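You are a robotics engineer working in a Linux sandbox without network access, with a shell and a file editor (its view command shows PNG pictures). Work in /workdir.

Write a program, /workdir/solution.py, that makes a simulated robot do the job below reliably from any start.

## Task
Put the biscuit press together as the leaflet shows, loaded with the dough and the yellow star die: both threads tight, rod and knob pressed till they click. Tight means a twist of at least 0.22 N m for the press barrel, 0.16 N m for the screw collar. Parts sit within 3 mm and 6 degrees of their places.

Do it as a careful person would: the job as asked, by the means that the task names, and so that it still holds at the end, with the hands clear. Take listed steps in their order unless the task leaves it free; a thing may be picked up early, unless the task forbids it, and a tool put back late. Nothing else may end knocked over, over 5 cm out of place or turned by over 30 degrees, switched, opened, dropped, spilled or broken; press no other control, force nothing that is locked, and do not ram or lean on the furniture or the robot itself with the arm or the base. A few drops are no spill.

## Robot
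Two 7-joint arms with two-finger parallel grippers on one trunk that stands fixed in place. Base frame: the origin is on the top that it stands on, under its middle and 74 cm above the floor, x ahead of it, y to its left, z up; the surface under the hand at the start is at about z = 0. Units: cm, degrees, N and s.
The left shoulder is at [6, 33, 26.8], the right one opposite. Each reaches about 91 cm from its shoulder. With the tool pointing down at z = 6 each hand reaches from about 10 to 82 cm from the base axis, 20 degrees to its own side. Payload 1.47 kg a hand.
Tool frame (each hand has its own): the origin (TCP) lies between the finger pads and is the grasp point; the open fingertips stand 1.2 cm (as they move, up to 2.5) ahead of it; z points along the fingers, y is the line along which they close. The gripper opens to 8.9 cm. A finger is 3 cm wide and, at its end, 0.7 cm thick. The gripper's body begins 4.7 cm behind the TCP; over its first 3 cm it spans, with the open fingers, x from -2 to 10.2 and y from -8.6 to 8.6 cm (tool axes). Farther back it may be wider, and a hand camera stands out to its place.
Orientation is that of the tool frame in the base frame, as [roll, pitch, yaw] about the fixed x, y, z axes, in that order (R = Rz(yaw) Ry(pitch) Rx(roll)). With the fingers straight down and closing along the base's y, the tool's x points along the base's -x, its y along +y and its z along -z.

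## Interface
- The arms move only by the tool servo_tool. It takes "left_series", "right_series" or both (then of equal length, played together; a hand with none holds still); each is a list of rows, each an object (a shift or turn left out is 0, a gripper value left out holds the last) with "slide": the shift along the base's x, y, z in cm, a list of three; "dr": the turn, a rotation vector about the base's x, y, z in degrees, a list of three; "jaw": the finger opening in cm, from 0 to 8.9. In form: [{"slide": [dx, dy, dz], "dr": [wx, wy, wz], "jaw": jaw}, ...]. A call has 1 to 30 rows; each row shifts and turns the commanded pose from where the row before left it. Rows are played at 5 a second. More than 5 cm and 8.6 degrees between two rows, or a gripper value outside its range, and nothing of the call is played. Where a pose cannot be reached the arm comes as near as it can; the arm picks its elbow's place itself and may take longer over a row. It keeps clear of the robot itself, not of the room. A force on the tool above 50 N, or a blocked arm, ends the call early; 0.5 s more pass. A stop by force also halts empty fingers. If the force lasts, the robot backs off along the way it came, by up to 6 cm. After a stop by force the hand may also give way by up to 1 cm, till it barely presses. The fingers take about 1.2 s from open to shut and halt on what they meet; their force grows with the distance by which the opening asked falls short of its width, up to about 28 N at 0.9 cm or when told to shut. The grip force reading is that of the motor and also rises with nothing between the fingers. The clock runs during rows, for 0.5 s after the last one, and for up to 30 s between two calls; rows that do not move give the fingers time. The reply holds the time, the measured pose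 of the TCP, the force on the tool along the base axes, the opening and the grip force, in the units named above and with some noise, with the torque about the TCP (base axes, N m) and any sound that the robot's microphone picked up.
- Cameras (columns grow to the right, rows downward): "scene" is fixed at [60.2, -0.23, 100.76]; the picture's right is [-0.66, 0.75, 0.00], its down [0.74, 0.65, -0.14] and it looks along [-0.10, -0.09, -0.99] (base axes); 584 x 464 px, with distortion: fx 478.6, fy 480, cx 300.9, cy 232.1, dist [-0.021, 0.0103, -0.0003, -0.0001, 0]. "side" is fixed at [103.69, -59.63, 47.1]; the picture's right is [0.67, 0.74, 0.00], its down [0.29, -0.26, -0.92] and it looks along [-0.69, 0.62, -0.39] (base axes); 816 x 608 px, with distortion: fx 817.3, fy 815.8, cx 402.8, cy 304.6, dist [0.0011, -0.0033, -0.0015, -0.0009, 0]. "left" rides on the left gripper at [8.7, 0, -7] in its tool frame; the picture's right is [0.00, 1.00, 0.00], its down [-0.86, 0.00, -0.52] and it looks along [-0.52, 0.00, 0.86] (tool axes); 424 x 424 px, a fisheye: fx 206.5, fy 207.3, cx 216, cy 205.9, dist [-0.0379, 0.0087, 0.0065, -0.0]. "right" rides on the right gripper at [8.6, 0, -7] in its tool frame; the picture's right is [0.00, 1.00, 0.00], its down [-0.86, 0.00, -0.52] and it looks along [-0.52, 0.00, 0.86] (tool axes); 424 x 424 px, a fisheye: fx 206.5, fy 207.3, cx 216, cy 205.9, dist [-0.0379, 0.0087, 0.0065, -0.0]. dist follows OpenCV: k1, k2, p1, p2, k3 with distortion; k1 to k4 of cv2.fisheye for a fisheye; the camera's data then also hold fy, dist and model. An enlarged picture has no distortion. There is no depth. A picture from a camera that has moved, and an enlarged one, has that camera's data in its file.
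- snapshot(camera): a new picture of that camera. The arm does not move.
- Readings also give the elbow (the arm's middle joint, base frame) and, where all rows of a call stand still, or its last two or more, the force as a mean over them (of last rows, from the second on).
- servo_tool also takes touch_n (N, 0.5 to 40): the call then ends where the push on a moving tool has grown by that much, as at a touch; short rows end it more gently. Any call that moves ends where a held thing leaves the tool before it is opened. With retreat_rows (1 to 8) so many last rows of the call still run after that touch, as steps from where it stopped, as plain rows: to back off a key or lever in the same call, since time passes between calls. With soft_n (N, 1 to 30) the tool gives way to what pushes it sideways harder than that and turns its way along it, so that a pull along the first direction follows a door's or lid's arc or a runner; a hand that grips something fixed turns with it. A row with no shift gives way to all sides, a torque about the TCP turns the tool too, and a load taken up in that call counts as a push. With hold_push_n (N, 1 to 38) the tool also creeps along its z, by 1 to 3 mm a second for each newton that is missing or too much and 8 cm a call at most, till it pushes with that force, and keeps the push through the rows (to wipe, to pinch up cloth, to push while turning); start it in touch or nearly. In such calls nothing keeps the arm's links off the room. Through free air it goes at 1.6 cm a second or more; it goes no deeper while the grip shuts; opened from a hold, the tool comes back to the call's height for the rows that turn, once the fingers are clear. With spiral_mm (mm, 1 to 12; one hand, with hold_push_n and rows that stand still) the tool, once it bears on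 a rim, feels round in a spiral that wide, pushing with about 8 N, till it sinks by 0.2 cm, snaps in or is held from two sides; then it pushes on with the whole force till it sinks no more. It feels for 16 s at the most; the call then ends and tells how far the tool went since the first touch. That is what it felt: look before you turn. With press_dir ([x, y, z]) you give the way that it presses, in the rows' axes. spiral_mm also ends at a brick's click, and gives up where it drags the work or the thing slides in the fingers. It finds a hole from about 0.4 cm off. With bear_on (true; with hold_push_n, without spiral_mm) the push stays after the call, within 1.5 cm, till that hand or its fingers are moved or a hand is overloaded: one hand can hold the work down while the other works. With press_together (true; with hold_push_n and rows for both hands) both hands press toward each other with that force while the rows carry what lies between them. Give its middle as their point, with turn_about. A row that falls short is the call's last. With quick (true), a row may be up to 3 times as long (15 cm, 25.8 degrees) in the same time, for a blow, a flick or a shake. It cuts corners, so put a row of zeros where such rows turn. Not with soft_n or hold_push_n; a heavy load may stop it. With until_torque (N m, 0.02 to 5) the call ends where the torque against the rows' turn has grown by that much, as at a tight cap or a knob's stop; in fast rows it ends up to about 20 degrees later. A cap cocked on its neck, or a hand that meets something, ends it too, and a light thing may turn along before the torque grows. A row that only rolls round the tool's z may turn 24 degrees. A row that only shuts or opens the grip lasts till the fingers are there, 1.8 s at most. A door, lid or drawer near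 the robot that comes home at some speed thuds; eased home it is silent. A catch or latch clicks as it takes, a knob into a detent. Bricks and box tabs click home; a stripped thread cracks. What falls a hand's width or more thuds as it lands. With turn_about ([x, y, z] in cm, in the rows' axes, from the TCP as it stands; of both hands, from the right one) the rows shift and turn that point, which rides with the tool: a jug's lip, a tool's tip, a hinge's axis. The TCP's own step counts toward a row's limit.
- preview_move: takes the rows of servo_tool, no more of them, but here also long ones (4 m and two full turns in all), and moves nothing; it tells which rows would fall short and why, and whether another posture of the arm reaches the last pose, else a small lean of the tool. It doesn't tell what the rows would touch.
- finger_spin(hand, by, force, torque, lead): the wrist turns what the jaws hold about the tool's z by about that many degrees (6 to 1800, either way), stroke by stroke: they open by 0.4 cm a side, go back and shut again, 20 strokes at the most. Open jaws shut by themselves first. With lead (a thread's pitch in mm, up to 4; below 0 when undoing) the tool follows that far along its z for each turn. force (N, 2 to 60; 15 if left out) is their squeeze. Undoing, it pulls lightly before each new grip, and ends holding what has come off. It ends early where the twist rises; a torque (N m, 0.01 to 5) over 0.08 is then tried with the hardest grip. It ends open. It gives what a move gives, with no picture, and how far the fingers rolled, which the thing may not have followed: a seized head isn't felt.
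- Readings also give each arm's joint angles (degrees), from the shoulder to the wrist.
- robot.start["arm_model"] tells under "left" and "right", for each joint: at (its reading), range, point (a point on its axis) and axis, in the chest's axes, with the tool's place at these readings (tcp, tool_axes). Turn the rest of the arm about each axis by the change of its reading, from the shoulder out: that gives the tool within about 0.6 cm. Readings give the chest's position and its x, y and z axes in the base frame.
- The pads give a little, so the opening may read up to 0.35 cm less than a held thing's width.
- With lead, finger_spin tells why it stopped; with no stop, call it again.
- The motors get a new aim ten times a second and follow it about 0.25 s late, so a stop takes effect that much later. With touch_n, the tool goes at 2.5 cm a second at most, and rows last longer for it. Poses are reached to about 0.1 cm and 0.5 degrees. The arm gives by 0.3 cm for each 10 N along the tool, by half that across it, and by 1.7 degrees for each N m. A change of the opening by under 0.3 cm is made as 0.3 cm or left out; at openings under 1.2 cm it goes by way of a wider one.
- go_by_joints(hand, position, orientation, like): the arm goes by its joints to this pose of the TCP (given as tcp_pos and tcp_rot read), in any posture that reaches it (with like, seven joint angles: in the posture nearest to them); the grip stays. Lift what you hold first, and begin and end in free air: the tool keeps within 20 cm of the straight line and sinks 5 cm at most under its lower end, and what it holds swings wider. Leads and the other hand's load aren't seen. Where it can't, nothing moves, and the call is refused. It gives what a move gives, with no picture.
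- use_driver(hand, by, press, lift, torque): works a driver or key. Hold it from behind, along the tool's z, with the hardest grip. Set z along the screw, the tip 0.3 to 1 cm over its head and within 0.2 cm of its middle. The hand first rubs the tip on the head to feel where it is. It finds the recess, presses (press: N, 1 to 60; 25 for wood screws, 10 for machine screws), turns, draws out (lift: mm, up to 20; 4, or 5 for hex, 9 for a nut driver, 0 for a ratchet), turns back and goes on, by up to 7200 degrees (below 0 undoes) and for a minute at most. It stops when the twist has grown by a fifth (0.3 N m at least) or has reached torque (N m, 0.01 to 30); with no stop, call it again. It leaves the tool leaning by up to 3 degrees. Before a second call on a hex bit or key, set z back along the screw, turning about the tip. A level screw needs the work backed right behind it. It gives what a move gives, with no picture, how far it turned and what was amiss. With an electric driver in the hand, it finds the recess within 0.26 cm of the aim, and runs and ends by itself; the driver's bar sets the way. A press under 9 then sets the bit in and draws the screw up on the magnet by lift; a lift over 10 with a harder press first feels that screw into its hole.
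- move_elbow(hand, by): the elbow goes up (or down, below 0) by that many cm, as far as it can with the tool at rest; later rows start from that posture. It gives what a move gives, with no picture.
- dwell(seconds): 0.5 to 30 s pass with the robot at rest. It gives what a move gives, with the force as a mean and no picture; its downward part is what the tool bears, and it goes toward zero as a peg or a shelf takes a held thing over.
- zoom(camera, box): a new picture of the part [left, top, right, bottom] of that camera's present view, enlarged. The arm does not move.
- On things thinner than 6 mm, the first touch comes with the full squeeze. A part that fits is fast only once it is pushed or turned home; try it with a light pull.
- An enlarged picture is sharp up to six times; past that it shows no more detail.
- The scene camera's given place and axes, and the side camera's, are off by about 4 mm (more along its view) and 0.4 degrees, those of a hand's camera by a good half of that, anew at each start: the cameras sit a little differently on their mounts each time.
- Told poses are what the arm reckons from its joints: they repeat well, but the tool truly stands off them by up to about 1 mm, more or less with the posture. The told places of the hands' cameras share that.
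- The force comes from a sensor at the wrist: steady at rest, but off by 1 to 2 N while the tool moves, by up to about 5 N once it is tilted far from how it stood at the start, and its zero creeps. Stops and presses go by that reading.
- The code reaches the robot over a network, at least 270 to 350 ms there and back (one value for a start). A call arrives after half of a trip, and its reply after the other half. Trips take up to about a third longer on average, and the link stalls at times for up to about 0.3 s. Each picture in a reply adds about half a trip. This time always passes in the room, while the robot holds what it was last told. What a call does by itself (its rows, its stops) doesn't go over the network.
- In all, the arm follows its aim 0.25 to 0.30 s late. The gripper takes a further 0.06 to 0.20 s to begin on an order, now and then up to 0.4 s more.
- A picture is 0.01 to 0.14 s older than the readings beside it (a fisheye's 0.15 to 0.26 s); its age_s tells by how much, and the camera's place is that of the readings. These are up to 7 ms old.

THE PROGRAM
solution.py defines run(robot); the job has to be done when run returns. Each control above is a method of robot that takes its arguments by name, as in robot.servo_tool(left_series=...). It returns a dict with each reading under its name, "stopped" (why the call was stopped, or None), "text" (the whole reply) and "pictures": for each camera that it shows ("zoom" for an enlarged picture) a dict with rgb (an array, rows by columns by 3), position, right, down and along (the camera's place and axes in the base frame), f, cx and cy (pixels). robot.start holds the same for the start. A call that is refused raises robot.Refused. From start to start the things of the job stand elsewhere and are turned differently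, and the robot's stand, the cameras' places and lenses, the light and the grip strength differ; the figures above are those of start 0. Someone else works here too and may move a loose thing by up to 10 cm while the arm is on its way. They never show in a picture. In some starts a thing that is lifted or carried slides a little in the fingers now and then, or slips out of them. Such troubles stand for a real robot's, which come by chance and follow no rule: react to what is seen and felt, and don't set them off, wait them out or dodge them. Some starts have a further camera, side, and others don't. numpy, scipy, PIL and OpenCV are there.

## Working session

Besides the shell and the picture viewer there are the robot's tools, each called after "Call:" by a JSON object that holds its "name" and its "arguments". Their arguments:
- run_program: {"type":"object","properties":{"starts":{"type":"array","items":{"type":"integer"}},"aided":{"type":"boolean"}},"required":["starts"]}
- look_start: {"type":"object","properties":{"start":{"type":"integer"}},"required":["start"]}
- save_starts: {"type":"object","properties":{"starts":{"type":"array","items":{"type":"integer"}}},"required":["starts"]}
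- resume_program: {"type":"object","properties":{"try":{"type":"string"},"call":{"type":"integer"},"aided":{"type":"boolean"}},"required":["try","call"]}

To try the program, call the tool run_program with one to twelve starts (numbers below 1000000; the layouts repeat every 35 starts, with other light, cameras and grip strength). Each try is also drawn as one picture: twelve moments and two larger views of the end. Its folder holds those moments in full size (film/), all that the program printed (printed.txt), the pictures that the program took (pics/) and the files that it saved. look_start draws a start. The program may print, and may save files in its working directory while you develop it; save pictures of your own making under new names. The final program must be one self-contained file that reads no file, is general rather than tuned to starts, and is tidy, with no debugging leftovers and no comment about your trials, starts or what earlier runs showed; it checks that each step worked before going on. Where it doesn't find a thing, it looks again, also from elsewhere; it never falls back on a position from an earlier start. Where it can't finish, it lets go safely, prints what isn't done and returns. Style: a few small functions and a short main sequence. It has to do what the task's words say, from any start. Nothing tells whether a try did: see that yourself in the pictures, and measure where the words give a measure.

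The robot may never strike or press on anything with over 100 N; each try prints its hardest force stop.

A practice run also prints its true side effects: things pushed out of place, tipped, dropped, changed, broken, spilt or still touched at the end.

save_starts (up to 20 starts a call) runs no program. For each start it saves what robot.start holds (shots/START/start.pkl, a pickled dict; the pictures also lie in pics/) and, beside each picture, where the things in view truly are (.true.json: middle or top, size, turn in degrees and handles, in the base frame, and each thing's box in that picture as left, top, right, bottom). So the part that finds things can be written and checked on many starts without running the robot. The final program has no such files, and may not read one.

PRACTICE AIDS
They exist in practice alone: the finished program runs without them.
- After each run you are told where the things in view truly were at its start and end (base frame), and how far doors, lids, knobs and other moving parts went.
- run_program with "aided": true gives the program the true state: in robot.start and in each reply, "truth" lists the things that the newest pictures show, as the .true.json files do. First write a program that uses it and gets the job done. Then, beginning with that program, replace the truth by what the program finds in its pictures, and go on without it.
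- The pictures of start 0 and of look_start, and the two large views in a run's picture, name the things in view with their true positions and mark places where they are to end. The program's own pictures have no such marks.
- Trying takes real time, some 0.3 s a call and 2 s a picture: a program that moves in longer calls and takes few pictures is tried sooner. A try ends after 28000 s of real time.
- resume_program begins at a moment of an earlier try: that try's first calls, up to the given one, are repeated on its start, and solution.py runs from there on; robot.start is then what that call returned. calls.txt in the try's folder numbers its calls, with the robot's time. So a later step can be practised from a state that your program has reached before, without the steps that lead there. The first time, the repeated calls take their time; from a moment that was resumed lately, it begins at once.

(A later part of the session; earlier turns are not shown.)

```bash
cd /workdir && sed -n 381,700p p4_job.py; cat dbg.py; cat sm.sh lg.sh mk.sh ed.py
```

```text
        points = np.vstack([outline(press), outline(thing)])
        views = two_views(rig, hand, points[abs(points[:, 2] - press.shape.height + 1) < (9 if look else 30)])
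        press = fit(press, views, (2, 2, 1, .5, .5, .5), .6 if look else 2)
        thing = refit(thing, views)
        if press.score < .5 or thing.score < SURE.get(name, .76) - .3:
            raise Setback(f"the {name} is not seen over the press")
        mouth = to_world(press.pose, PARTS[name].meets * Z)
        sag = Z * (mouth[2] - PARTS[name].meets)
        rig.things["press"] = Thing(press.shape, shift(mouth * [1, 1, 0]))
        rig.held[hand] = name, thing.moved(np.linalg.inv(rig.pose(hand)) @ shift(-sag))
        if look and np.linalg.norm((mouth - thing.foot)[:2]) < .2 and angle(thing.axis, Z) < 3:
            return
        rig.move(hand, over_press(rig, hand), 1.0)
    raise Setback(f"the {name} did not come into line")


def lower(rig, hand, name):
    """Feels the part down into its place; where it catches on the rim, tries a little beside."""
    part, above, height = PARTS[name], over_press(rig, hand), rig.things["press"].shape.height + 2
    for k in range(16):
        beside = shift(.075 * np.sqrt(k) * heading(137.5 * k)) @ above
        rig.move(hand, shift(Z * (part.meets + .6 - height)) @ beside, .5, touch_n=5)
        rig.feel(hand, shift(Z * (part.drop - .3 - height)) @ beside, .12, touch_n=4)
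        if rig.load(hand).foot[2] < max(part.meets - .5, part.drop + .5):
            return
        rig.slide(hand, .5 * Z)
    raise Setback(f"the {name} caught on the way in")


def press_down(rig, hand):
    """Presses straight down in short steps till a click is heard, the force is great or the grip slides."""
    start = rig.pose(hand)
    for _ in range(25):
        sunk = start[2, 3] - rig.pose(hand)[2, 3]
        if "snap" in rig.sounds or rig.read(hand, "ft_force")[2] > 40 or sunk > 2:
            return
        rig.move(hand, shift(-(sunk + .25) * Z) @ start)


def build(rig, name, height):
    """Notes that the part now sits at that height in the press, or with None that it is not there."""
    rig.built = {part: z for part, z in {**rig.built, name: height}.items() if z is not None}
    rig.things["press"] = Thing(stack(rig.built), rig.things["press"].pose)


def put_in(rig, hand, name):
    """Lowers the part into the press and lets go, once it is seen that the press is still under it."""
    rig.sounds = ""
    try:
        line_up(rig, hand, name)
        lower(rig, hand, name)
    except Setback:
        if hand not in rig.held and np.linalg.norm((rig.pose(hand)[:3, 3] - rig.things["press"].foot)[:2]) < 2.5:
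            build(rig, name, PARTS[name].seat)  # it fell over the press, so that is where to look first
        raise
    press = rig.things["press"]
    seen = fit(press, [rig.look(OTHER[hand], outline(press), 2, ["press"])], (1, 1, 1, .5, .5, .5), 1)
    if seen.score < .45:
        raise Setback("the press is no longer under the part")
    if name in CLICKS:
        press_down(rig, hand)
    rig.slide(hand, Z * (.05 + .06 * max(rig.read(hand, "ft_force")[2], 0)))
    rig.let_go(hand)
    build(rig, name, PARTS[name].seat)
    rig.slide(hand, Z * (rig.things["press"].shape.height + 5.5 - rig.pose(hand)[2, 3]))


def poke(rig, hand, name):
    """Pushes on the middle of the part with the shut fingertips, till it clicks if it should."""
    top = rig.things["press"].foot + Z * (rig.built[name] + SHAPES[name].height + fingertip(0))
    above = frame(top * [1, 1, 0] + Z * (rig.things["press"].shape.height + 6), -Z, X)
    rig.set_jaw(hand, 0)
    rig.travel(hand, above)
    rig.feel(hand, frame(top - .3 * Z, -Z, X), .15, touch_n=5)
    if name in CLICKS:
        press_down(rig, hand)
    rig.move(hand, above, 1.0)


def seen_in_place(rig, hand, name):
    """The part as that hand's camera sees it, in the frame of the rest of the press."""
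    press, height = rig.things["press"], rig.built[name]
    watch(rig, hand, press.foot + press.shape.height * Z, (70, 60) if name == "dough" else (30, 42))
    view = rig.look(hand, outline(press), 3, ["press"])
    rest = Thing(stack({part: z for part, z in rig.built.items() if part != name}), press.pose)
    cover = [Thing(SHAPES[name], press.pose @ shift(height * Z))] * (name not in ("die", "dough", "piston"))
    screens, view.screens = view.screens, view.screens + cover
    rest = fit(rest, [view], (1, 1, .3, .5, .5, .5), 1.5)
    if rest.score < .5:
        raise Setback("the press is no longer where it was")
    solid = (rest.shape.colours != "glass") | (name == "dough")
    view.screens = screens + [Thing(Round(rest.shape.stretches[solid], rest.shape.colours[solid]), rest.pose)]
    thing = fit(Thing(SHAPES[name], rest.pose @ shift(height * Z)), [view], (.1, .1, 1, 4, 4, 4), .8)
    return thing.moved(np.linalg.inv(rest.pose))


def check(rig, name):
    """Makes sure that the part sits as it should, looking from both sides and pushing it home if need be."""
    hand, seen = min(SIDE, key=lambda hand: -rig.pose(hand)[2, 2]), False
    for _ in range(3):
        rig.park(OTHER[hand])
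        thing = seen_in_place(rig, hand, name)
        if thing.score > PARTS[name].shows:
            seen, clicked = True, name not in CLICKS or "snap" in rig.sounds
            if clicked and abs(thing.foot[2] - rig.built[name]) < .45 and angle(thing.axis, Z) < 6:
                return
            if name not in THREADS:
                poke(rig, OTHER[hand], name)
        hand = OTHER[hand]
    if not seen:
        build(rig, name, None)
    raise Setback(f"the {name} is not seen in its place")


# ---------------------------------------------------------------- screwing

# home: the part's height when tight; torque: what it is tightened to, in N m.
# held: height, lean, depth and width of the grip that holds the press; turned: of the grip on the part.
Thread = namedtuple("Thread", "home torque held turned")
THREADS = {"barrel": Thread(2.1, .4, (3.2, -65, .75, 5.8), (8.0, 45, .9, 5.0)),
           "collar": Thread(11.2, .3, (5.8, -70, .9, 5.0), (.9, 35, 1.0, 5.8))}
PITCH = .3


def turning_pose(rig, name, azimuth):
    height, *rest = THREADS[name].turned
    return grip_pose(rig.things["press"], rig.built[name] + height, azimuth, *rest)


def steady(rig, name):
    """Takes hold of the press from the side; tells with which hand."""
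    hands, (height, lean, depth, width) = list(SIDE), THREADS[name].held
    things, azimuths = rig.fixtures + rig.loose(["press"]), np.arange(0, 360, 10)
    blocked = np.array([clearance(to_world(turning_pose(rig, name, a), gripper_points(WIDE)), things) < 1 for a in azimuths])
    costs = [2 * abs(heading(a)[0]) + blocked @ np.cos(np.radians(azimuths - a)).clip(0) ** 3 for a in azimuths]
    for stand_off in (8, 2.5):
        press = rig.things["press"]
        grips = [Grip(cost, press, grip_pose(press, height, azimuth, lean, depth, width), width, 4, WIDE)
                 for cost, azimuth in zip(costs, azimuths)]
        hand, grip, joints = easiest(rig, hands, grips, ["press"], stand_off)
        hands = [hand]
        rig.set_jaw(hand, WIDE)
        rig.travel(hand, backed(grip.pose, grip.overlap + stand_off), joints)
        view = rig.look(hand, outline(press), 2.5, ["press"])
        press = fit(press, [view], (2, 2, .01, .01, .01, .01), 2.0)
        if press.score < .55:
            raise Setback("the press is no longer where it was")
        rig.things["press"] = press
    pose = shift(press.foot - grip.thing.foot) @ grip.pose
    rig.move(hand, backed(pose, 5))
    rig.move(hand, pose, .4, touch_n=6)
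    rig.set_jaw(hand, 0)
    if abs(rig.jaw(hand) - width) > .4:
        raise Setback("the fingers missed the press")
    sideways = rig.pose(hand)[:3, 1]
    rig.things["press"] = press.moved(shift(sideways * (sideways @ (rig.pose(hand)[:3, 3] - press.foot)) * [1, 1, 0]))
    return hand


def free_swing(rig, hand, name, middle):
    """The azimuths between which the hand can swing round the part, and joints to come in at the middle."""
    things, pose = rig.around(hand, ["press"]), turning_pose(rig, name, middle)
    start, ends = rig.posture(hand, [backed(pose, 11), pose], things), [middle, middle]
    for k, step in enumerate((10, -10) if start is not None and rig.gap(hand, start, things) > 2.5 else ()):
        joints = start
        for azimuth in middle + step * np.arange(7):
            joints = rig.arms[hand].inverse(turning_pose(rig, name, azimuth), joints)
            if (joints is None or not Arm.at_ease(joints) or abs(joints[6]) > 125 or rig.arm_gap(hand, joints, things) < 2
                    or rig.gap(hand, joints, things) < .8):
                break
            ends[k] = azimuth
    return ends[0], middle, ends[1], start


def short_of(rig, hand, name, azimuth):
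    """How many degrees the hand has still to turn clockwise to reach that azimuth."""
    return turn_between(turning_pose(rig, name, azimuth), rig.pose(hand))[2]


def swing_round(rig, hand, name, end, step, **options):
    """Swings the hand round the press, by that many degrees a row."""
    way = short_of(rig, hand, name, end)
    azimuths = np.linspace(end + way, end, 2 + int(abs(way) / step))[1:]
    rig.follow(hand, [turning_pose(rig, name, azimuth) for azimuth in azimuths], **options)


def twist(rig, holder, rest):
    """The clockwise torque about the press's axis that the holding hand bears, beyond its rest."""
    force, torque = rig.wrench(holder) - rest
    return -torque[2] - np.cross(rig.pose(holder)[:3, 3] - rig.things["press"].foot, force)[2] / 100


def snug(rig, hand, name, last, rest):
    """Turns on degree by degree while the thread resists; tells whether it came tight."""
    for step in range(int(min(short_of(rig, hand, name, last), 30))):
        rig.move(hand, turn(-Z, rig.things["press"].foot) @ rig.pose(hand))
        torque = twist(rig, OTHER[hand], rest)
        if torque > THREADS[name].torque or step > 2 and torque < .08:
            return torque > THREADS[name].torque
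    return False


def stroke(rig, hand, name, last, gently):
    """Grips the part, turns it on till the swing ends or it is tight, and lets go; tells if it is tight."""
    thread, rest = THREADS[name], rig.wrench(OTHER[hand])
    rig.set_jaw(hand, 0)
    if abs(rig.jaw(hand) - thread.turned[-1]) > .4:
        raise Setback(f"the fingers missed the {name}")
    tight = gently and snug(rig, hand, name, last, rest)
    for _ in range(8):
        way = short_of(rig, hand, name, last)
        if tight or way < 3:
            break
        swing_round(rig, hand, name, last, 2.5, until_torque=.22)
        rig.built[name] = max(thread.home, rig.built[name] - PITCH * (way - short_of(rig, hand, name, last)) / 360)
        tight = snug(rig, hand, name, last, rest)
    rig.set_jaw(hand, thread.turned[-1] + 1.6)
    return tight


def tighten(rig, name):
    """One hand holds the press while the other screws the part down, till it is tight twice running."""
    holder = steady(rig, name)
    hand, (x, y, _), tight = OTHER[holder], rig.pose(holder)[:3, 2], 0
    rig.set_jaw(hand, THREADS[name].turned[-1] + 1.6)
    swings = [free_swing(rig, hand, name, np.degrees(np.arctan2(y, x)) + off) for off in (0, 20, -20, 40, -40, 60, -60, 80, -80)]
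    first, middle, last, joints = max(swings, key=lambda swing: swing[0] - swing[2])
    if first - last < 30:
        raise Setback(f"there is no room to turn the {name}")
    rig.travel(hand, backed(turning_pose(rig, name, middle), 11), joints)
    rig.move(hand, turning_pose(rig, name, middle), .5, touch_n=6)
    for _ in range(int(2000 / (first - last))):
        swing_round(rig, hand, name, (first + last) / 2 if tight else first, 6)
        tight = tight + 1 if stroke(rig, hand, name, last, tight > 0) else 0
        if tight == 2:
            break
    swing_round(rig, hand, name, middle, 6)
    rig.back_off(hand, 11)
    rig.set_jaw(holder, WIDE)
    rig.back_off(holder, 9)
    if tight < 2:
        raise Setback(f"the {name} did not come tight")
    build(rig, name, THREADS[name].home)


# ---------------------------------------------------------------- the job

ATTEMPTS = 9


def recover(rig, keep):
    """Draws both hands back from the work; a part in the fingers is kept or put down."""
    rig.call("dwell", seconds=1)
    for hand in SIDE:
        if hand not in rig.held:
            rig.set_jaw(hand, rig.jaw(hand) + 2)
    for hand in sorted(SIDE, key=lambda hand: -rig.pose(hand)[2, 3]):
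        if rig.gap(hand, rig.read(hand, "joint angles"), rig.around(hand)) < 2.5 and rig.pose(hand)[2, 3] < 30:
            rig.feel(hand, backed(rig.pose(hand), 10), 1.0, touch_n=15)
    for hand in list(rig.held) * (not keep):
        rig.park(OTHER[hand])
        put_down(rig, hand)


def do_step(rig, name):
    survey(rig, "press", name)
    if name not in rig.built:
        put_in(rig, fetch(rig, name), name)
    check(rig, name)
    if name in THREADS:
        survey(rig, "press")
        tighten(rig, name)
        check(rig, name)


def went_well(action, *arguments):
    try:
        action(*arguments)
    except (Setback, ValueError, cv2.error) as setback:
        print(f"Setback: {setback}.")
        return False
    return True


def persist(rig, name):
    """Tries a step till it is done; tells whether it is."""
    for rig.setbacks in range(ATTEMPTS):
        if went_well(do_step, rig, name):
            return True
        any(went_well(recover, rig, rig.setbacks % 3 < 2) for _ in range(2))
    return False


def run(robot):
    rig, left = Rig(robot), list(PARTS)
    while left and persist(rig, left[0]):
        left.pop(0)
    for hand in list(rig.held):
        went_well(put_down, rig, hand)
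    for hand in SIDE:
        went_well(rig.park, hand)
    print(f"Not done: {', '.join(left)}." if left else "The press is together.")


# ================= development aids (not part of the final program)
import time as _time, traceback as _tb, pickle as _pk
np.set_printoptions(precision=2, suppress=True, linewidth=220)
_LOG = open("log.txt", "w"); _N = [0, 0]; _TRUTH = {}; _RIG = []
_NAME = {"press foot ring": "ring", "star die": "die", "press barrel": "barrel", "chilled dough log": "dough", "piston": "piston",
         "plunger rod": "rod", "screw collar": "collar", "long spring": "spring", "palm knob": "knob"}
def log(*a):
    print(f"[{_N[0]}]", *a, file=_LOG, flush=True)
def _shape_name(sh):
    if sh is STANDING_ROD: return "rod"
    return next((n for n, s in SHAPES.items() if s is sh), "press")
_call = Rig.call
def call(self, control, **k):
    _N[0] += 1
    if not _RIG: _RIG.append(self)
    try: r = _call(self, control, **k)
    except Setback as e:
        log("REFUSED", control, e, {a: np.round(b, 1) for a, b in k.items() if a in ("position", "like")}); raise
    for t in r.get("truth", []):
        if t["name"] in _NAME: _TRUTH[_NAME[t["name"]]] = t
    if control in ("servo_tool", "go_by_joints"):
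        h = k.get("hand") or ("left" if "left_series" in k else "right")
        rows = k.get(h + "_series", [])
        what = f"jaw {rows[0]['jaw']:.1f}" if rows and "jaw" in rows[0] else f"{len(rows)} rows" if rows else "joints"
        log(f"t{r['time']:.0f}", h[0].upper(), what, self.read(h, "tcp_pos"), "F", self.read(h, "ft_force"), "Mz", r[h + "_moment"][2], "op", r[h + "_opening"], r[h + "_grip_force"],
            "q", np.round(self.read(h, "joint angles")).astype(int), "HEARD " + str(r["heard"]) if r.get("heard") else "", "STOP " + r["stopped"][:110] if r["stopped"] else "",
            "|".join(l[:120] for l in r["text"].split("\n") if not l.startswith(("left_", "right_", "chest", "time:", "stopped in", "heard")) and "joints allow" not in l))
    return r
Rig.call = call
_look = Rig.look
def look(self, camera, *a, **k):
    v = _look(self, camera, *a, **k); v.tag = f"{_N[0]:03d}_{camera}"; v.drawn = []
    return v
Rig.look = look
def _draw(v, t):
    v.drawn.append(t)
    im = v.rgb.clip(0, 255).astype(np.uint8)[:, :, ::-1].copy()
    for t, c in zip(v.drawn[-2:], [(0, 255, 0), (255, 255, 0)]):
        for u in v.edges(t, t.shape.reach / 12)[1]: cv2.circle(im, (int(u[0] * 16), int(u[1] * 16)), 10, c, -1, cv2.LINE_AA, 4)
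    cv2.imwrite(f"o{v.tag}.jpg", im)
def _tell(kind, t, views):
    n = _shape_name(t.shape); tr = _TRUTH.get("ring" if n == "press" else n); d = ""
    if tr: d = f"err {(to_world(t.pose, 1.7 * Z) if n == 'press' else t.middle) - tr['centre']} true tilt {tr.get('tilt', 0)}"
    log("  ", kind, n, f"sc {t.score:.2f} foot", t.foot, f"tilt {angle(t.axis, Z):.1f}", d, [v.tag for v in views])
    for v in views: _draw(v, t)
_fit, _rec, _depth = fit, recognise, [0]
_vinit = View.__init__
def _init(self, picture, tint, point, *a, **k):
    _vinit(self, picture, tint, point, *a, **k); self.made = (picture, tint, point)
View.__init__ = _init
def _plain(t):
    s = t.shape
    return ("box", s.low, s.high, t.pose) if isinstance(s, Box) else (_shape_name(s) if s is not STANDING_ROD else "press", s.stretches, s.colours, t.pose)
_SAVED = set()
def _dump(thing, views, a, t):
    for v in views:
        if v.tag not in _SAVED:
            _SAVED.add(v.tag); p, tint, point = v.made
            _pk.dump(({**p, "rgb": cv2.imencode(".jpg", p["rgb"], [1, 97])[1]}, tint, point, v.slack), open(f"v{v.tag}.pkl", "wb"))
    with open("fits.pkl", "ab") as f:
        _pk.dump(dict(n=_N[0], thing=_plain(thing), out=_plain(t), score=t.score, args=a, truth=dict(_TRUTH), views=[(v.tag, [_plain(x) for x in v.screens]) for v in views]), f)
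def fit(thing, views, *a, **k):
    t = _fit(thing, views, *a, **k)
    if not _depth[0] and isinstance(t.shape, Round): _dump(thing, views, a, t)
    if not _depth[0] and isinstance(t.shape, Round): _tell("fit", t, views)
    return t
def recognise(name, shape, views, *a, **k):
    _depth[0] += 1
    try: t = _rec(name, shape, views, *a, **k)
    finally: _depth[0] -= 1
    _tell("rec", t, views)
    return t
def _wrap(n, show=False):
    f = globals()[n]
    def g(*a, **k):
        log(">", n, [x for x in a if isinstance(x, str)]) if not show else None
        t0 = _time.process_time()
        try: r = f(*a, **k)
        except Exception as e:
            if not getattr(e, "told", 0): log("SETBACK in", n, e if isinstance(e, Setback) else "Error " + _tb.format_exc()); e.told = 1
            raise
        if show: log("  ", n, "->", show(r), f"{_time.process_time() - t0:.1f}s")
        return r
    globals()[n] = g
for _n in ("do_step", "survey", "pick_up", "hand_over", "line_up", "put_in", "tighten", "steady", "recover", "put_down", "check", "find_from_elsewhere", "lower", "poke", "press_down"): _wrap(_n)
_wrap("seen_in_place", lambda r: f"sc {r.score:.2f} foot {r.foot} tilt {angle(r.axis, Z):.1f}")
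_wrap("twist", lambda r: f"{r:.3f}")
_wrap("free_swing", lambda r: np.round(r[:3]))
_wrap("easiest", lambda r: (r[0], "z", r[1].pose[:3, 2], "x", r[1].pose[:3, 0], np.round(r[2])))
_run = run
def run(robot):
    for t in robot.start.get("truth", []):
        if t["name"] in _NAME: _TRUTH[_NAME[t["name"]]] = t
    try: _run(robot)
    except Exception:
        log(_tb.format_exc()); print(_tb.format_exc()[-600:])
    log("cpu", _time.process_time())
#!/bin/sh
# sm.sh RUNPREFIX: one summary block per start
for d in runs/$1_*; do echo "== $d $(tail -1 $d/log.txt)"; grep "SETBACK\|seen_in\|> poke\|> put_down\|> find_from\|Error\|HEARD" $d/log.txt | grep -v "HEARD snap" | sed 's/ q \[[^]]*\]//; s/  */ /g; s/ seen_in_place -> sc//; s/foot \[ *[-0-9.]* *[-0-9.]* */z/; s/ *\] tilt /,/; s/ [0-9.]*s$//; s/.* HEARD/HEARD/; s/0\././' | cut -c1-110 | tr '\n' ';'; echo; done
#!/bin/sh
# lg.sh RUN FROM TO [width]: compact log between call numbers
awk -v a=$2 -v b=$3 '{n=substr($1,2)+0} n>=a && n<=b' runs/$1/log.txt | sed 's/ q \[[^]]*\]//; s/  */ /g; s/\[ /[/g; s/stopped in row//; s/the force on the tool changed.*/TOUCH/; s/the torque grew.*/TORQUE/; s/true tilt/tt/; s/(right hand)://; s/(left hand)://' | grep -v "easiest\|free_swing" | cut -c1-${4:-150}
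#!/bin/sh
# mk.sh [dev]: builds solution.py
cat p1_geo.py p2_see.py p3_arm.py p4_job.py > solution.py
[ "$1" = dev ] && cat dbg.py >> solution.py
python3 -m py_compile solution.py
def sub(f,a,b):
    s=open(f).read(); assert s.count(a)==1,(f,a[:60],s.count(a)); open(f,'w').write(s.replace(a,b))
def redef(f,name,new):
    """replaces a top-level function"""
    import re
    s=open(f).read(); m=re.search(r'^def %s\(.*?(?=^\S|\Z)'%name,s[:],re.S|re.M) 
    i=s.index('def %s('%name) if s.startswith('def %s('%name) else s.index('\ndef %s('%name)+1
    m=re.search(r'\n\n\n(?=\S)|\Z',s[i:]); open(f,'w').write(s[:i]+new.strip('\n')+('\n' if i+m.start()==len(s) else '')+s[i+m.start():])
```

```bash
cd /workdir
sh sm.sh 021; grep -n "do_step\|SETBACK" runs/021_start17/log.txt | cut -c1-120 | head -50; cat rf.py; cat om.py
```

```text
== runs/021_start12 [587] cpu 51.445277373
[48] .68 z1.43,0.7;[91] .80 z2.95,0.5;[217] .75 z2.25,0.8;[250] .69 z1.77,0.2;[283] .71 z8.22,1.2;[329] .70 z10.22,4.1;[364] .89 z11.85,0.5;[510] .93 z11.18,0.2;[545] .86 z13.64,0.2;[586] .87 z19.62,0.1;
== runs/021_start17 [898] cpu 49.995491742
[50] .83 z2.59,0.5;[50] > poke ['right', 'die'];[61] .89 z2.6,0.2;[61] > poke ['left', 'die'];[72] .84 z2.59,0.5;[72] > poke ['right', 'die'];[78] SETBACK in check the die is not seen in its place;[90] .84 z2.59,0.4;[90] > poke ['right', 'die'];[101] .89 z2.6,0.2;[101] > poke ['left', 'die'];[112] .84 z2.6,0.5;[112] > poke ['right', 'die'];[118] SETBACK in check the die is not seen in its place;[129] .60 z1.41,0.4;[174] .74 z2.98,0.1;[281] .75 z2.23,0.2;[315] .65 z2.41,1.3;[348] .79 z8.28,0.9;HEARD thud, thud ;[398] .24 z10.89,1.6;[403] .29 z9.97,1.0;[408] .28 z10.72,1.5;[408] SETBACK in check the rod is not seen in its place;[468] .57 z10.3,0.5;[468] > poke ['left',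 'rod'];[490] .54 z9.62,3.0;[490] > poke ['right', 'rod'];[512] .42 z10.32,1.7;[512] > poke ['left', 'rod'];[524] SETBACK in check the rod is not seen in its place;[535] .30 z10.6,0.7;[535] > poke ['left', 'rod'];[552] .36 z11.,3.3;[552] > poke ['right', 'rod'];[570] .68 z9.36,4.4;[570] > poke ['left', 'rod'];[583] SETBACK in check the rod is not seen in its place;[591] > find_from_elsewhere ['press'];[598] .65 z9.34,5.9;[598] > poke ['left', 'rod'];[615] .24 z9.62,0.4;[620] .44 z9.56,1.7;[620] > poke ['left', 'rod'];[633] SETBACK in check the rod is not seen in its place;[641] > find_from_elsewhere ['press'];[648] .39 z9.74,2.0;[648] > poke ['right', 'rod'];[665] .69 z9.41,3.3;[665] > poke ['left', 'rod'];[682] .25 z9.59,0.6;[682] SETBACK in check the rod is not seen in its place;[690] > find_from_elsewhere ['press'];[697] .68 z9.39,2.6;[697] > poke ['left', 'rod'];[714] .25 z9.6,1.1;[719] .65 z9.3,5.8;[719] > poke ['left', 'rod'];[731] SETBACK in check the rod is not seen in its place;[739] > find_from_elsewhere ['press'];[746] .22 z9.56,0.1;[751] .66 z9.29,7.0;[751] > poke ['left', 'rod'];[767] .29 z11.19,2.5;[767] SETBACK in check the rod is not seen in its place;[775] > find_from_elsewhere ['press'];[782] .71 z9.43,3.8;[782] > poke ['left', 'rod'];[799] .31 z11.12,4.1;[799] > poke ['right', 'rod'];[817] .70 z9.37,5.4;[817] > poke ['left', 'rod'];[830] SETBACK in check the rod is not seen in its place;[838] > find_from_elsewhere ['press'];[845] .71 z9.32,4.3;[845] > poke ['left', 'rod'];[862] .31 z9.63,1.3;[862] > poke ['right', 'rod'];[880] .71 z9.34,4.5;[880] > poke ['left', 'rod'];[893] SETBACK in check the rod is not seen in its place;
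== runs/021_start6 [654] cpu 47.477771707
[48] .81 z2.58,0.3;[48] > poke ['right', 'die'];[59] .83 z2.6,0.2;[59] > poke ['left', 'die'];[70] .59 z1.35,0.2;[117] .77 z2.98,0.3;[224] .77 z2.22,0.3;[261] .69 z1.54,1.1;[261] > poke ['right', 'dough'];[262] SETBACK in poke a pose is out of reach;[273] .67 z1.51,1.7;[273] > poke ['right', 'dough'];[274] SETBACK in poke a pose is out of reach;[285] .66 z1.48,1.7;[285] > poke ['right', 'dough'];[286] SETBACK in poke a pose is out of reach;[297] .67 z1.57,1.3;[297] > poke ['right', 'dough'];[298] SETBACK in poke a pose is out of reach;[309] .67 z1.58,1.3;[309] > poke ['right', 'dough'];[310] SETBACK in poke a pose is out of reach;[321] .77 z2.28,1.9;[354] .87 z8.22,0.7;[393] .70 z10.1,2.6;[428] .92 z11.91,0.2;[535] .94 z11.21,0.3;[570] .89 z13.77,2.2;[583] SETBACK in pick_up the fingers missed the knob;[653] .85 z19.63,0.1;
== runs/021_start9 [590] cpu 42.240607863
[48] .63 z1.35,0.2;[94] .78 z2.98,0.2;[210] .78 z2.25,0.1;[258] .76 z2.06,1.7;[291] .86 z8.3,1.1;[330] .71 z10.05,4.3;[365] .92 z11.89,0.3;[508] .93 z11.2,0.3;[547] .93 z13.78,2.8;[589] .85 z19.68,0.4;
1:[0] > do_step ['die']
98:[78] SETBACK in check the die is not seen in its place
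102:[81] > do_step ['die']
150:[118] SETBACK in check the die is not seen in its place
154:[121] > do_step ['die']
166:[129] > do_step ['barrel']
336:[281] > do_step ['dough']
383:[315] > do_step ['piston']
429:[348] > do_step ['rod']
507:[408] SETBACK in check the rod is not seen in its place
511:[411] > do_step ['rod']
651:[524] SETBACK in check the rod is not seen in its place
655:[527] > do_step ['rod']
725:[583] SETBACK in check the rod is not seen in its place
729:[586] > do_step ['rod']
788:[633] SETBACK in check the rod is not seen in its place
792:[636] > do_step ['rod']
850:[682] SETBACK in check the rod is not seen in its place
854:[685] > do_step ['rod']
912:[731] SETBACK in check the rod is not seen in its place
916:[734] > do_step ['rod']
959:[767] SETBACK in check the rod is not seen in its place
963:[770] > do_step ['rod']
1037:[830] SETBACK in check the rod is not seen in its place
1041:[833] > do_step ['rod']
1115:[893] SETBACK in check the rod is not seen in its place
# offline refits: exec(open('rf.py').read()); for r in fits('018_start0','spring'): r['thing'], r['views'], r['args'], r['truth']
exec(open('vt.py').read())
import pickle
def _thing(p):
    if p[0]=='box': return Thing(Box(p[1],p[2]),p[3])
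    return Thing(SHAPES[p[0]] if p[0]!='press' else Round(p[1],p[2]),p[3])
def load_view(run,tag,screens=()):
    p,tint,point,slack=pickle.load(open(f'runs/{run}/v{tag}.pkl','rb'))
    v=View({**p,'rgb':cv2.imdecode(p['rgb'],1)},tint,point,list(screens),slack); v.tag=tag; return v
def fits(run,name=None,only=None):
    with open(f'runs/{run}/fits.pkl','rb') as f:
        while True:
            try: r=pickle.load(f)
            except EOFError: return
            if (name and r['thing'][0]!=name) or (only and r['n'] not in only): continue
            r['thing'],r['out']=_thing(r['thing']),_thing(r['out'])
            r['views']=[load_view(run,tag,map(_thing,sc)) for tag,sc in r['views']]
            yield r
# om.py H run/tag ... : montage of overlays into v/a.jpg
import cv2,sys,glob,numpy as np
H=int(sys.argv[1]); ims=[]
for a in sys.argv[2:]:
    if '/' in a: run,a=a.split('/')
    for f in sorted(glob.glob(f'runs/{run}/o{a}*.jpg'))[:1]:
        i=cv2.imread(f); i=cv2.resize(i,(int(i.shape[1]*H/i.shape[0]),H)); cv2.putText(i,a,(4,16),0,.55,(255,255,255),2); ims.append(i)
rows=[[]]
for i in ims:
    if sum(x.shape[1] for x in rows[-1])+i.shape[1]>1700: rows.append([])
    rows[-1].append(i)
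rows=[np.hstack(r) for r in rows]; W=max(r.shape[1] for r in rows)
cv2.imwrite('v/a.jpg',np.vstack([np.pad(r,((0,0),(0,W-r.shape[1]),(0,0))) for r in rows]))
```

```bash
cd /workdir && sh lg.sh 021_start17 348 470 140; python3 om.py 330 021_start17/374 375 377 378 380 381 398 403 468 2>&1; ls runs/021_start17/o3[6-9]*.jpg runs/021_start17/o4[0-6]*.jpg | xargs -n1 basename | tr '\n' ' '
```

```text
[348] fit press sc 0.86 foot [41.9 -12. 0.04] tilt 0.6 err [0.4 -0.38 0.04] tt 0 ['348_right']
[348] fit piston sc 0.79 foot [41.87 -11.89 8.32] tilt 0.3 err [0.37 -0.3 0.02] tt 0 ['348_right']
[348] seen_in_place -> sc 0.79 foot [-0.02 0.03 8.28] tilt 0.9 0.1s
[348] > do_step ['rod']
[348] > survey ['press', 'rod']
[349] t739 R joints [35.03 -37.99 32.01] F [0.2 0. 0.1] Mz 0.01 op 8.87 0.1 
[351] rec press sc 0.89 foot [41.68 -11.44 -0.04] tilt 0.0 err [0.18 0.16 -0.04] tt 0 ['351_scene']
[352] rec rod sc 0.63 foot [38.48 16.15 0.88] tilt 0.0 err [0.48 0.15 -0.17] tt 0 ['352_scene']
[353] rec rod sc 0.48 foot [20.36 -47.84 1.21] tilt 90.7 err [-18.89 -58.75 -5.15] tt 0 ['353_scene']
[354] rec rod sc 0.61 foot [18.54 -37.58 1.52] tilt 97.6 err [-19.46 -58.78 -5.47] tt 0 ['354_scene']
[355] rec rod sc 0.53 foot [18.02 -39.4 -0.1 ] tilt 78.2 err [-19.32 -60.5 -5.33] tt 0 ['355_scene']
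[355] > pick_up ['rod']
[356] t745 L jaw 3.6 [35.04 34.43 31.99] F [1.4 -0.5 -0.8] Mz 0.0 op 3.6 0.1 
[357] t747 L joints [35.06 34.33 37.99] F [1.4 -0.4 -1. ] Mz -0.01 op 3.6 0.1 
[358] t750 L joints [38.51 16.15 37.91] F [1.6 -0.7 -0.4] Mz 0.0 op 3.6 0.1 
[359] t752 L joints [38.52 16.06 26.97] F [1.4 -0.5 -0.6] Mz -0.01 op 3.6 0.0 
[360] rec rod sc 0.72 foot [37.73 15.9 0.72] tilt 0.0 err [-0.27 -0.1 -0.33] tt 0 ['360_left']
[361] t754 L joints [37.86 15.88 17.91] F [1.2 -0.5 -0.5] Mz 0.0 op 3.6 0.1 
[362] rec rod sc 0.72 foot [37.75 15.93 0.86] tilt 0.0 err [-0.25 -0.07 -0.19] tt 0 ['360_left', '362_left']
[363] t756 L joints [37.79 15.92 17. ] F [1.2 -0.6 -0.7] Mz 0.0 op 3.6 0.1 
[364] t762 L 25 rows [37.79 15.91 7.16] F [0.9 -0.5 -1.3] Mz 0.0 op 3.6 0.1 
[365] t764 L jaw 0.0 [37.79 15.92 7.16] F [1.4 -0.3 -0.8] Mz 0.0 op 0.99 27.9 
[366] t767 L 10 rows [37.83 15.89 16.23] F [1. -0.4 -1. ] Mz -0.01 op 0.99 28.2 
[366] > put_in ['left', 'rod']
[366] > line_up ['left', 'rod']
[367] t768 R jaw 8.9 [35.03 -38. 32. ] F [-0.2 -0.2 -0.1] Mz 0.02 op 8.87 0.0 
[368] t771 R joints [41.79 -28.14 28.27] F [-0.2 -0.6 0.2] Mz 0.0 op 8.87 0.1 
[369] t772 L joints [37.79 15.9 20.79] F [1.2 -0.8 -0.9] Mz -0.01 op 0.99 27.9 
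[370] t775 L joints [41.67 -11.32 20.71] F [1.3 -0.5 -0.6] Mz 0.0 op 0.99 28.2 
[372] fit press sc 0.84 foot [41.92 -11.94 -0. ] tilt 0.3 err [0.41 -0.33 -0. ] tt 0 ['371_left', '372_right']
[372] fit rod sc 0.48 foot [41.3 -11.06 14.25] tilt 0.5 err [-0.61 0.48 -0.3 ] tt 0 ['371_left', '372_right']
[372] fit rod sc 0.29 foot [42.3 -10.84 13.88] tilt 0.8 err [0.39 0.73 -0.67] tt 0 ['371_left', '372_right']
[373] t778 L 2 rows [42.24 -12.21 21.16] F [1.3 -0.3 -1.1] Mz 0.0 op 0.99 28.3 
[375] fit press sc 0.85 foot [41.91 -11.99 0.02] tilt 0.5 err [0.41 -0.37 0.02] tt 0 ['374_left', '375_right']
[375] fit rod sc 0.44 foot [41.87 -11.99 14.57] tilt 1.2 err [-0.56 0.51 -0.38] tt 0 ['374_left', '375_right']
[375] fit rod sc 0.29 foot [42.88 -11.85 14.72] tilt 1.1 err [0.5 0.65 -0.23] tt 0 ['374_left', '375_right']
[375] > lower ['left', 'rod']
[376] t782 L 5 rows [42.28 -12.16 18.99] F [1.3 -0.6 -0.4] Mz 0.0 op 0.99 28.0 
[377] t785 L 20 rows [42.32 -12.16 17.99] F [1.1 0.1 1.5] Mz 0.0 op 0.99 27.7 STOP  13  TOUCH
[378] fit press sc 0.85 foot [41.91 -11.97 -0.01] tilt 0.7 err [0.41 -0.35 -0.01] tt 0 ['378_right']
[378] > press_down ['left']
[379] t787 L 1 rows [42.34 -12.18 17.76] F [1.2 -0.3 1.8] Mz 0.0 op 0.99 28.3 
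[380] t788 L 1 rows [42.32 -12.15 17.61] F [1.6 -0.4 3. ] Mz -0.01 op 0.99 27.4 
[381] t789 L 1 rows [42.32 -12.16 17.37] F [1.3 0.1 3.4] Mz 0.0 op 0.99 28.4 
[382] t790 L 1 rows [42.36 -12.22 17.25] F [0.7 0.3 4.5] Mz 0.0 op 0.99 27.7 
[383] t791 L 1 rows [42.3 -12.2 17.1] F [0.9 -0.8 5.7] Mz 0.0 op 0.99 27.5 
[384] t792 L 1 rows [42.36 -12.19 16.99] F [0.9 -0.6 7.4] Mz 0.0 op 0.99 27.8 
[385] t793 L 1 rows [42.39 -12.16 16.9 ] F [1.7 -1.1 9.1] Mz -0.01 op 0.99 28.2 
[386] t794 L 1 rows [42.3 -12.18 16.78] F [1.4 -0.9 10.6] Mz 0.0 op 0.99 28.2 
[387] t795 L 1 rows [42.36 -12.18 16.59] F [1.5 -0.9 10.9] Mz 0.0 op 0.99 28.1 
[388] t796 L 1 rows [42.34 -12.16 16.41] F [1.6 -0.9 12.4] Mz 0.01 op 0.99 27.8 
[389] t797 L 1 rows [42.38 -12.15 16.23] F [1.4 -0.1 14. ] Mz 0.03 op 0.99 27.4 
[390] t798 L 1 rows [42.34 -12.25 16.08] F [1.1 0.2 15.2] Mz 0.0 op 0.99 27.7 
[391] t799 L 1 rows [42.31 -12.22 15.92] F [1.5 0.3 16.2] Mz 0.0 op 0.99 27.8 
[392] t800 L 1 rows [42.18 -12.06 16.16] F [2.4 -1.8 6. ] Mz 0.0 op 0.99 27.1 
[393] t804 L jaw 3.4 [42.2 -12.06 16.44] F [1. -0.4 0.9] Mz 0.0 op 3.37 0.1 
[394] t806 L 5 rows [41.98 -11.85 25.62] F [0.9 -0.6 -0.7] Mz 0.0 op 3.37 0.0 HEARD thud, thud 
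[394] > check ['rod']
[395] t808 L joints [34.99 34.53 32.01] F [1.4 -0.7 -0.6] Mz 0.0 op 3.37 0.1 
[396] t810 R jaw 8.9 [41.79 -28.13 28.28] F [-0.3 -0.4 0.1] Mz 0.0 op 8.87 0.1 
[397] t812 R joints [47.62 -27.56 36.54] F [-0.4 -0.2 -0.1] Mz -0.02 op 8.87 0.1 
[398] fit press sc 0.85 foot [42. -11.88 0.03] tilt 0.6 err [0.49 -0.27 0.03] tt 0 ['398_right']
[398] fit rod sc 0.24 foot [42.01 -11.88 10.92] tilt 2.1 err [-14.34 3.45 15.67] tt 90 ['398_right']
[398] seen_in_place -> sc 0.24 foot [0.06 -0.11 10.89] tilt 1.6 0.2s
[399] t815 R joints [34.98 -38.04 31.95] F [-0.3 -0.1 -0.3] Mz 0.02 op 8.87 0.0 
[400] t817 L jaw 8.9 [34.96 34.53 32. ] F [0.9 -0.4 -0.4] Mz 0.0 op 8.87 0.1 
[401] t819 L joints [40.49 19.57 33.72] F [1.6 -0.3 0.1] Mz -0.08 op 8.87 0.0 
[402] t821 L joints [42. 4.66 36.54] F [1.8 -0.1 -1. ] Mz -0.17 op 8.87 0.0 
[403] fit press sc 0.87 foot [41.66 -11.98 0.03] tilt 0.7 err [0.15 -0.4 0.03] tt 0 ['403_left']
[403] fit rod sc 0.29 foot [41.7 -12.01 10. ] tilt 1.7 err [-14.54 3.04 14.75] tt 90 ['403_left']
[403] seen_in_place -> sc 0.29 foot [0.06 0.09 9.97] tilt 1.0 0.2s
[404] t824 L joints [40.51 19.62 33.77] F [1.7 -0.4 0. ] Mz -0.08 op 8.87 0.1 
[405] t826 L joints [34.94 34.53 32.04] F [1.2 -0.4 -0.4] Mz 0.0 op 8.87 0.1 
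[406] t828 R jaw 8.9 [35.01 -38.02 31.97] F [-0.3 0.1 -0.4] Mz 0.02 op 8.87 0.1 
[407] t830 R joints [47.72 -27.6 36.57] F [-0.6 -0.3 -0.2] Mz -0.04 op 8.87 0.0 
[408] fit press sc 0.86 foot [42.01 -11.86 -0.01] tilt 0.7 err [0.5 -0.24 -0.01] tt 0 ['408_right']
[408] fit rod sc 0.28 foot [41.97 -11.88 10.71] tilt 2.1 err [-14.35 3.47 15.45] tt 90 ['408_right']
[408] seen_in_place -> sc 0.28 foot [0.01 -0.14 10.72] tilt 1.5 0.2s
[408] SETBACK in check the rod is not seen in its place
[408] > recover []
[410] t834 L jaw 8.9 [34.99 34.53 32.02] F [1.1 -0.5 -0.4] Mz 0.0 op 8.87 0.1 
[411] t836 R jaw 8.9 [47.69 -27.59 36.55] F [-0.6 -0.3 0. ] Mz -0.04 op 8.87 0.1 
[411] > do_step ['rod']
[411] > survey ['press', 'rod']
[412] t838 R joints [35.02 -38.01 31.97] F [-0.4 0. -0.1] Mz 0.02 op 8.87 0.1 
[414] rec press sc 0.85 foot [41.67 -11.44 -0.02] tilt 0.0 err [0.17 0.16 -0.02] tt 0 ['414_scene']
[415] rec rod sc 0.60 foot [19.19 -48.08 1.59] tilt 95.4 err [-37.54 -27.68 0.6 ] tt 90 ['415_scene']
[416] rec rod sc 0.55 foot [17.73 -39.33 -0.39] tilt 74.3 err [-37.57 -29.1 0.54] tt 90 ['416_scene']
[417] rec rod sc 0.63 foot [51.45 -13.17 0.51] tilt 90.4 err [0.18 0.22 -0.03] tt 90 ['417_scene']
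[417] > pick_up ['rod']
[418] t846 R jaw 3.6 [35.02 -37.99 32.03] F [-0.4 -0.1 -0.1] Mz 0.02 op 3.6 0.1 
[419] t848 R joints [52.99 -13.65 16.49] F [-0.3 -0.1 -0.1] Mz 0.03 op 3.6 0.1 
[420] rec rod sc 0.71 foot [51.69 -12.99 0.36] tilt 94.9 err [0.41 0.43 -0.59] tt 90 ['420_right']
[421] t850 R joints [53.87 -13.71 8.09] F [-0.3 0.2 -0.4] Mz 0.03 op 3.6 0.1 
[422] rec rod sc 0.67 foot [51.64 -13. 0.21] tilt 92.2 err [0.36 0.36 -0.49] tt 90 ['420_right', '422_right']
[423] t853 R joints [53.59 -13.72 6.79] F [-0.6 0.1 -0.1] Mz 0.03 op 3.6 0.2 
[424] t856 R 10 rows [53.35 -13.58 2.75] F [-0.2 0. 0. ] Mz 0.03 op 3.6 0.0 
[425] t858 R jaw 0.0 [53.34 -13.58 2.71] F [-0.3 -0.1 0. ] Mz 0.02 op 0.95 28.4 
[426] t861 R 10 rows [53.28 -13.57 11.71] F [-0.4 -0.2 -0.5] Mz 0.02 op 0.95 27.9 
[426] > hand_over ['right', 'rod']
[427] t862 R joints [53.25 -13.58 17.53] F [-0.6 0. -0.5] Mz 0.02 op 0.95 27.6 
[428] t865 R joints [49.32 -7.72 19.2 ] F [-0.4 -0.2 -0.2] Mz -0.01 op 0.95 28.2 
[429] t867 R joints [48.03 -4.11 22.66] F [-0.8 -0.4 -0.2] Mz -0.06 op 0.95 28.2 
[430] t870 L jaw 3.6 [34.99 34.53 32.02] F [1.1 -0.4 -0.3] Mz 0.0 op 3.6 0.0 
[431] t872 L joints [48.02 12.49 36.5 ] F [1.8 0.2 -0.4] Mz -0.19 op 3.6 0.0 
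[432] fit rod sc 0.60 foot [48.12 -3.87 20.28] tilt 44.4 err [0.07 0.1 0.53] tt 137 ['432_left']
[432] fit rod sc 0.70 foot [49.03 -3.01 20.26] tilt 46.1 err [1.01 1.07 0.41] tt 137 ['432_left']
[433] t875 L 4 rows [47.96 7.67 32.08] F [2. 0.1 -0.5] Mz -0.21 op 3.6 0.1 
[434] fit rod sc 0.61 foot [48.12 -4.02 20.2 ] tilt 44.4 err [0.07 -0.05 0.45] tt 137 ['432_left', '434_left']
[434] fit rod sc 0.70 foot [49.1 -2.97 20.72] tilt 45.9 err [1.04 1.1 0.88] tt 137 ['432_left', '434_left']
[435] t876 L 1 rows [48. 6.77 31.18] F [1.7 0.4 -0.6] Mz -0.18 op 3.6 0.1 
[436] t882 L 23 rows [48.06 0.32 24.74] F [1.8 -0.1 -0.6] Mz -0.19 op 3.6 0.1 
[437] t884 L jaw 0.0 [48.05 0.34 24.75] F [0.5 0. -0.5] Mz -0.2 op 0.99 27.3 
[438] t886 R jaw 3.4 [47.97 -4.08 22.64] F [-0.8 -0.5 0.1] Mz -0.06 op 3.37 0.1 
[439] t888 R 5 rows [47.98 -10.44 29.06] F [-0.6 -0.4 -0.1] Mz -0.04 op 3.37 0.0 
[440] t891 R joints [34.97 -37.99 32.04] F [-0.1 -0.1 -0.1] Mz 0.02 op 3.37 0.0 
[440] > put_in ['left', 'rod']
[440] > line_up ['left', 'rod']
[441] t894 R jaw 8.9 [34.97 -38. 32.03] F [-0.2 0. -0.1] Mz 0.03 op 8.87 0.0 
[442] t896 R joints [41.76 -28.18 28.26] F [-0.8 -0.3 -0.2] Mz -0.05 op 8.87 0.0 
[443] t899 L joints [41.63 -11.41 20.93] F [0.7 -0.5 -0.8] Mz 0.0 op 0.99 27.7 
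[445] fit press sc 0.81 foot [41.9 -11.93 -0.03] tilt 0.4 err [0.4 -0.32 -0.03] tt 0 ['444_left', '445_right']
[445] fit rod sc 0.53 foot [41.5 -11.26 14.14] tilt 2.0 err [-0.54 0.46 -0.22] tt 178 ['444_left', '445_right']
[445] fit rod sc 0.68 foot [42.41 -11.88 13.94] tilt 1.5 err [0.4 -0.19 -0.42] tt 178 ['444_left', '445_right']
[446] t901 L 1 rows [41.09 -11.43 21.59] F [1.2 -0.7 -0.5] Mz 0.0 op 0.99 28.4 
[448] fit press sc 0.82 foot [41.9 -11.95 0. ] tilt 0.4 err [0.39 -0.34 0. ] tt 0 ['447_left', '448_right']
[448] fit rod sc 0.58 foot [41.79 -11.87 14.44] tilt 1.5 err [0.53 -0.26 -0.51] tt 178 ['447_left', '448_right']
[448] fit rod sc 0.49 foot [41.8 -10.89 13.62] tilt 2.1 err [0.5 0.54 -1.34] tt 178 ['447_left', '448_right']
[448] > lower ['left', 'rod']
[449] t904 L 4 rows [41.18 -11.36 19.6 ] F [1. -0.7 -0.6] Mz 0.01 op 0.99 27.6 
[450] t910 L 21 rows [41.21 -11.36 17.3 ] F [0.7 -0.5 -0.5] Mz 0.0 op 0.99 28.4 
[451] fit press sc 0.83 foot [41.88 -12.01 0.05] tilt 0.7 err [0.38 -0.39 0.05] tt 0 ['451_right']
[451] > press_down ['left']
[452] t911 L 1 rows [41.23 -11.39 17.06] F [1.2 -0.6 -0.4] Mz 0.0 op 0.99 28.5 
[453] t912 L 1 rows [41.22 -11.36 16.83] F [0.8 -0.4 -0.4] Mz 0.0 op 0.99 27.9 
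[454] t913 L 1 rows [41.14 -11.32 16.54] F [0.5 -0.8 -0.8] Mz 0.0 op 0.99 28.1 
[455] t914 L 1 rows [41.18 -11.34 16.27] F [1. -0.6 -0.6] Mz 0.01 op 0.99 28.2 
[456] t915 L 1 rows [41.29 -11.4 16.08] F [0.6 -0.6 0.1] Mz 0.0 op 0.99 27.8 
[457] t917 L 1 rows [41.22 -11.35 15.82] F [0.9 -0.8 0.5] Mz 0.0 op 0.99 27.7 
[458] t918 L 1 rows [41.16 -11.36 15.67] F [0.4 -0.4 2.3] Mz 0.01 op 0.99 27.7 
[459] t919 L 1 rows [41.23 -11.41 15.49] F [-0.6 0.3 2.7] Mz 0.0 op 0.99 27.9 
[460] t920 L 1 rows [41.23 -11.36 15.33] F [0.4 -1.2 3.6] Mz 0.0 op 0.99 27.9 
[461] t921 L 1 rows [41.19 -11.4 15.16] F [0.5 -1.2 5. ] Mz 0.0 op 0.99 27.4 
[462] t922 L 1 rows [41.23 -11.4 15.28] F [0. -0.9 2.8] Mz 0.0 op 0.99 27.8 
[463] t924 L jaw 3.4 [41.22 -11.31 15.17] F [0.9 -0.6 -0.5] Mz 0.0 op 3.37 0.0 
[464] t926 L 6 rows [41.18 -11.33 26.35] F [0.9 -0.4 -0.4] Mz 0.0 op 3.37 0.0 
[464] > check ['rod']
[465] t929 L joints [35.03 34.4 32.03] F [1. -0.4 -0.3] Mz 0.0 op 3.37 0.0 
[466] t931 R jaw 8.9 [41.77 -28.14 28.27] F [-0.7 -0.1 -0.2] Mz -0.04 op 8.87 0.1 
[467] t932 R joints [47.71 -27.5 36.52] F [-0.5 -0.1 -0.2] Mz -0.03 op 8.87 0.1 
[468] fit press sc 0.84 foot [42. -11.83 0.05] tilt 0.6 err [0.5 -0.21 0.05] tt 0 ['468_right']
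[468] fit rod sc 0.57 foot [42.06 -11.73 10.35] tilt 1.0 err [0.5 -0.06 1.1 ] tt 180 ['468_right']
[468] seen_in_place -> sc 0.57 foot [0.09 -0.01 10.3 ] tilt 0.5 0.2s
[468] > poke ['left', 'rod']
[469] t936 L jaw 0.0 [35.03 34.42 32.02] F [1.1 -0.5 -0.4] Mz 0.0 op 0.0 22.9 
[470] t939 L joints [41.9 -11.73 26.89] F [1. -0.6 -0.7] Mz 0.0 op 0.0 22.9 
o360_left.jpg o362_left.jpg o371_left.jpg o372_right.jpg o374_left.jpg o375_right.jpg o378_right.jpg o398_right.jpg o403_left.jpg o408_right.jpg o414_scene.jpg o415_scene.jpg o416_scene.jpg o417_scene.jpg o420_right.jpg o422_right.jpg o432_left.jpg o434_left.jpg o444_left.jpg o445_right.jpg o447_left.jpg o448_right.jpg o451_right.jpg o468_right.jpg 
```

```bash
cd /workdir && python3 om.py 400 021_start17/360 362 374 375 417 420 422 432 434 447 448 468
```

```text
(no output)
```

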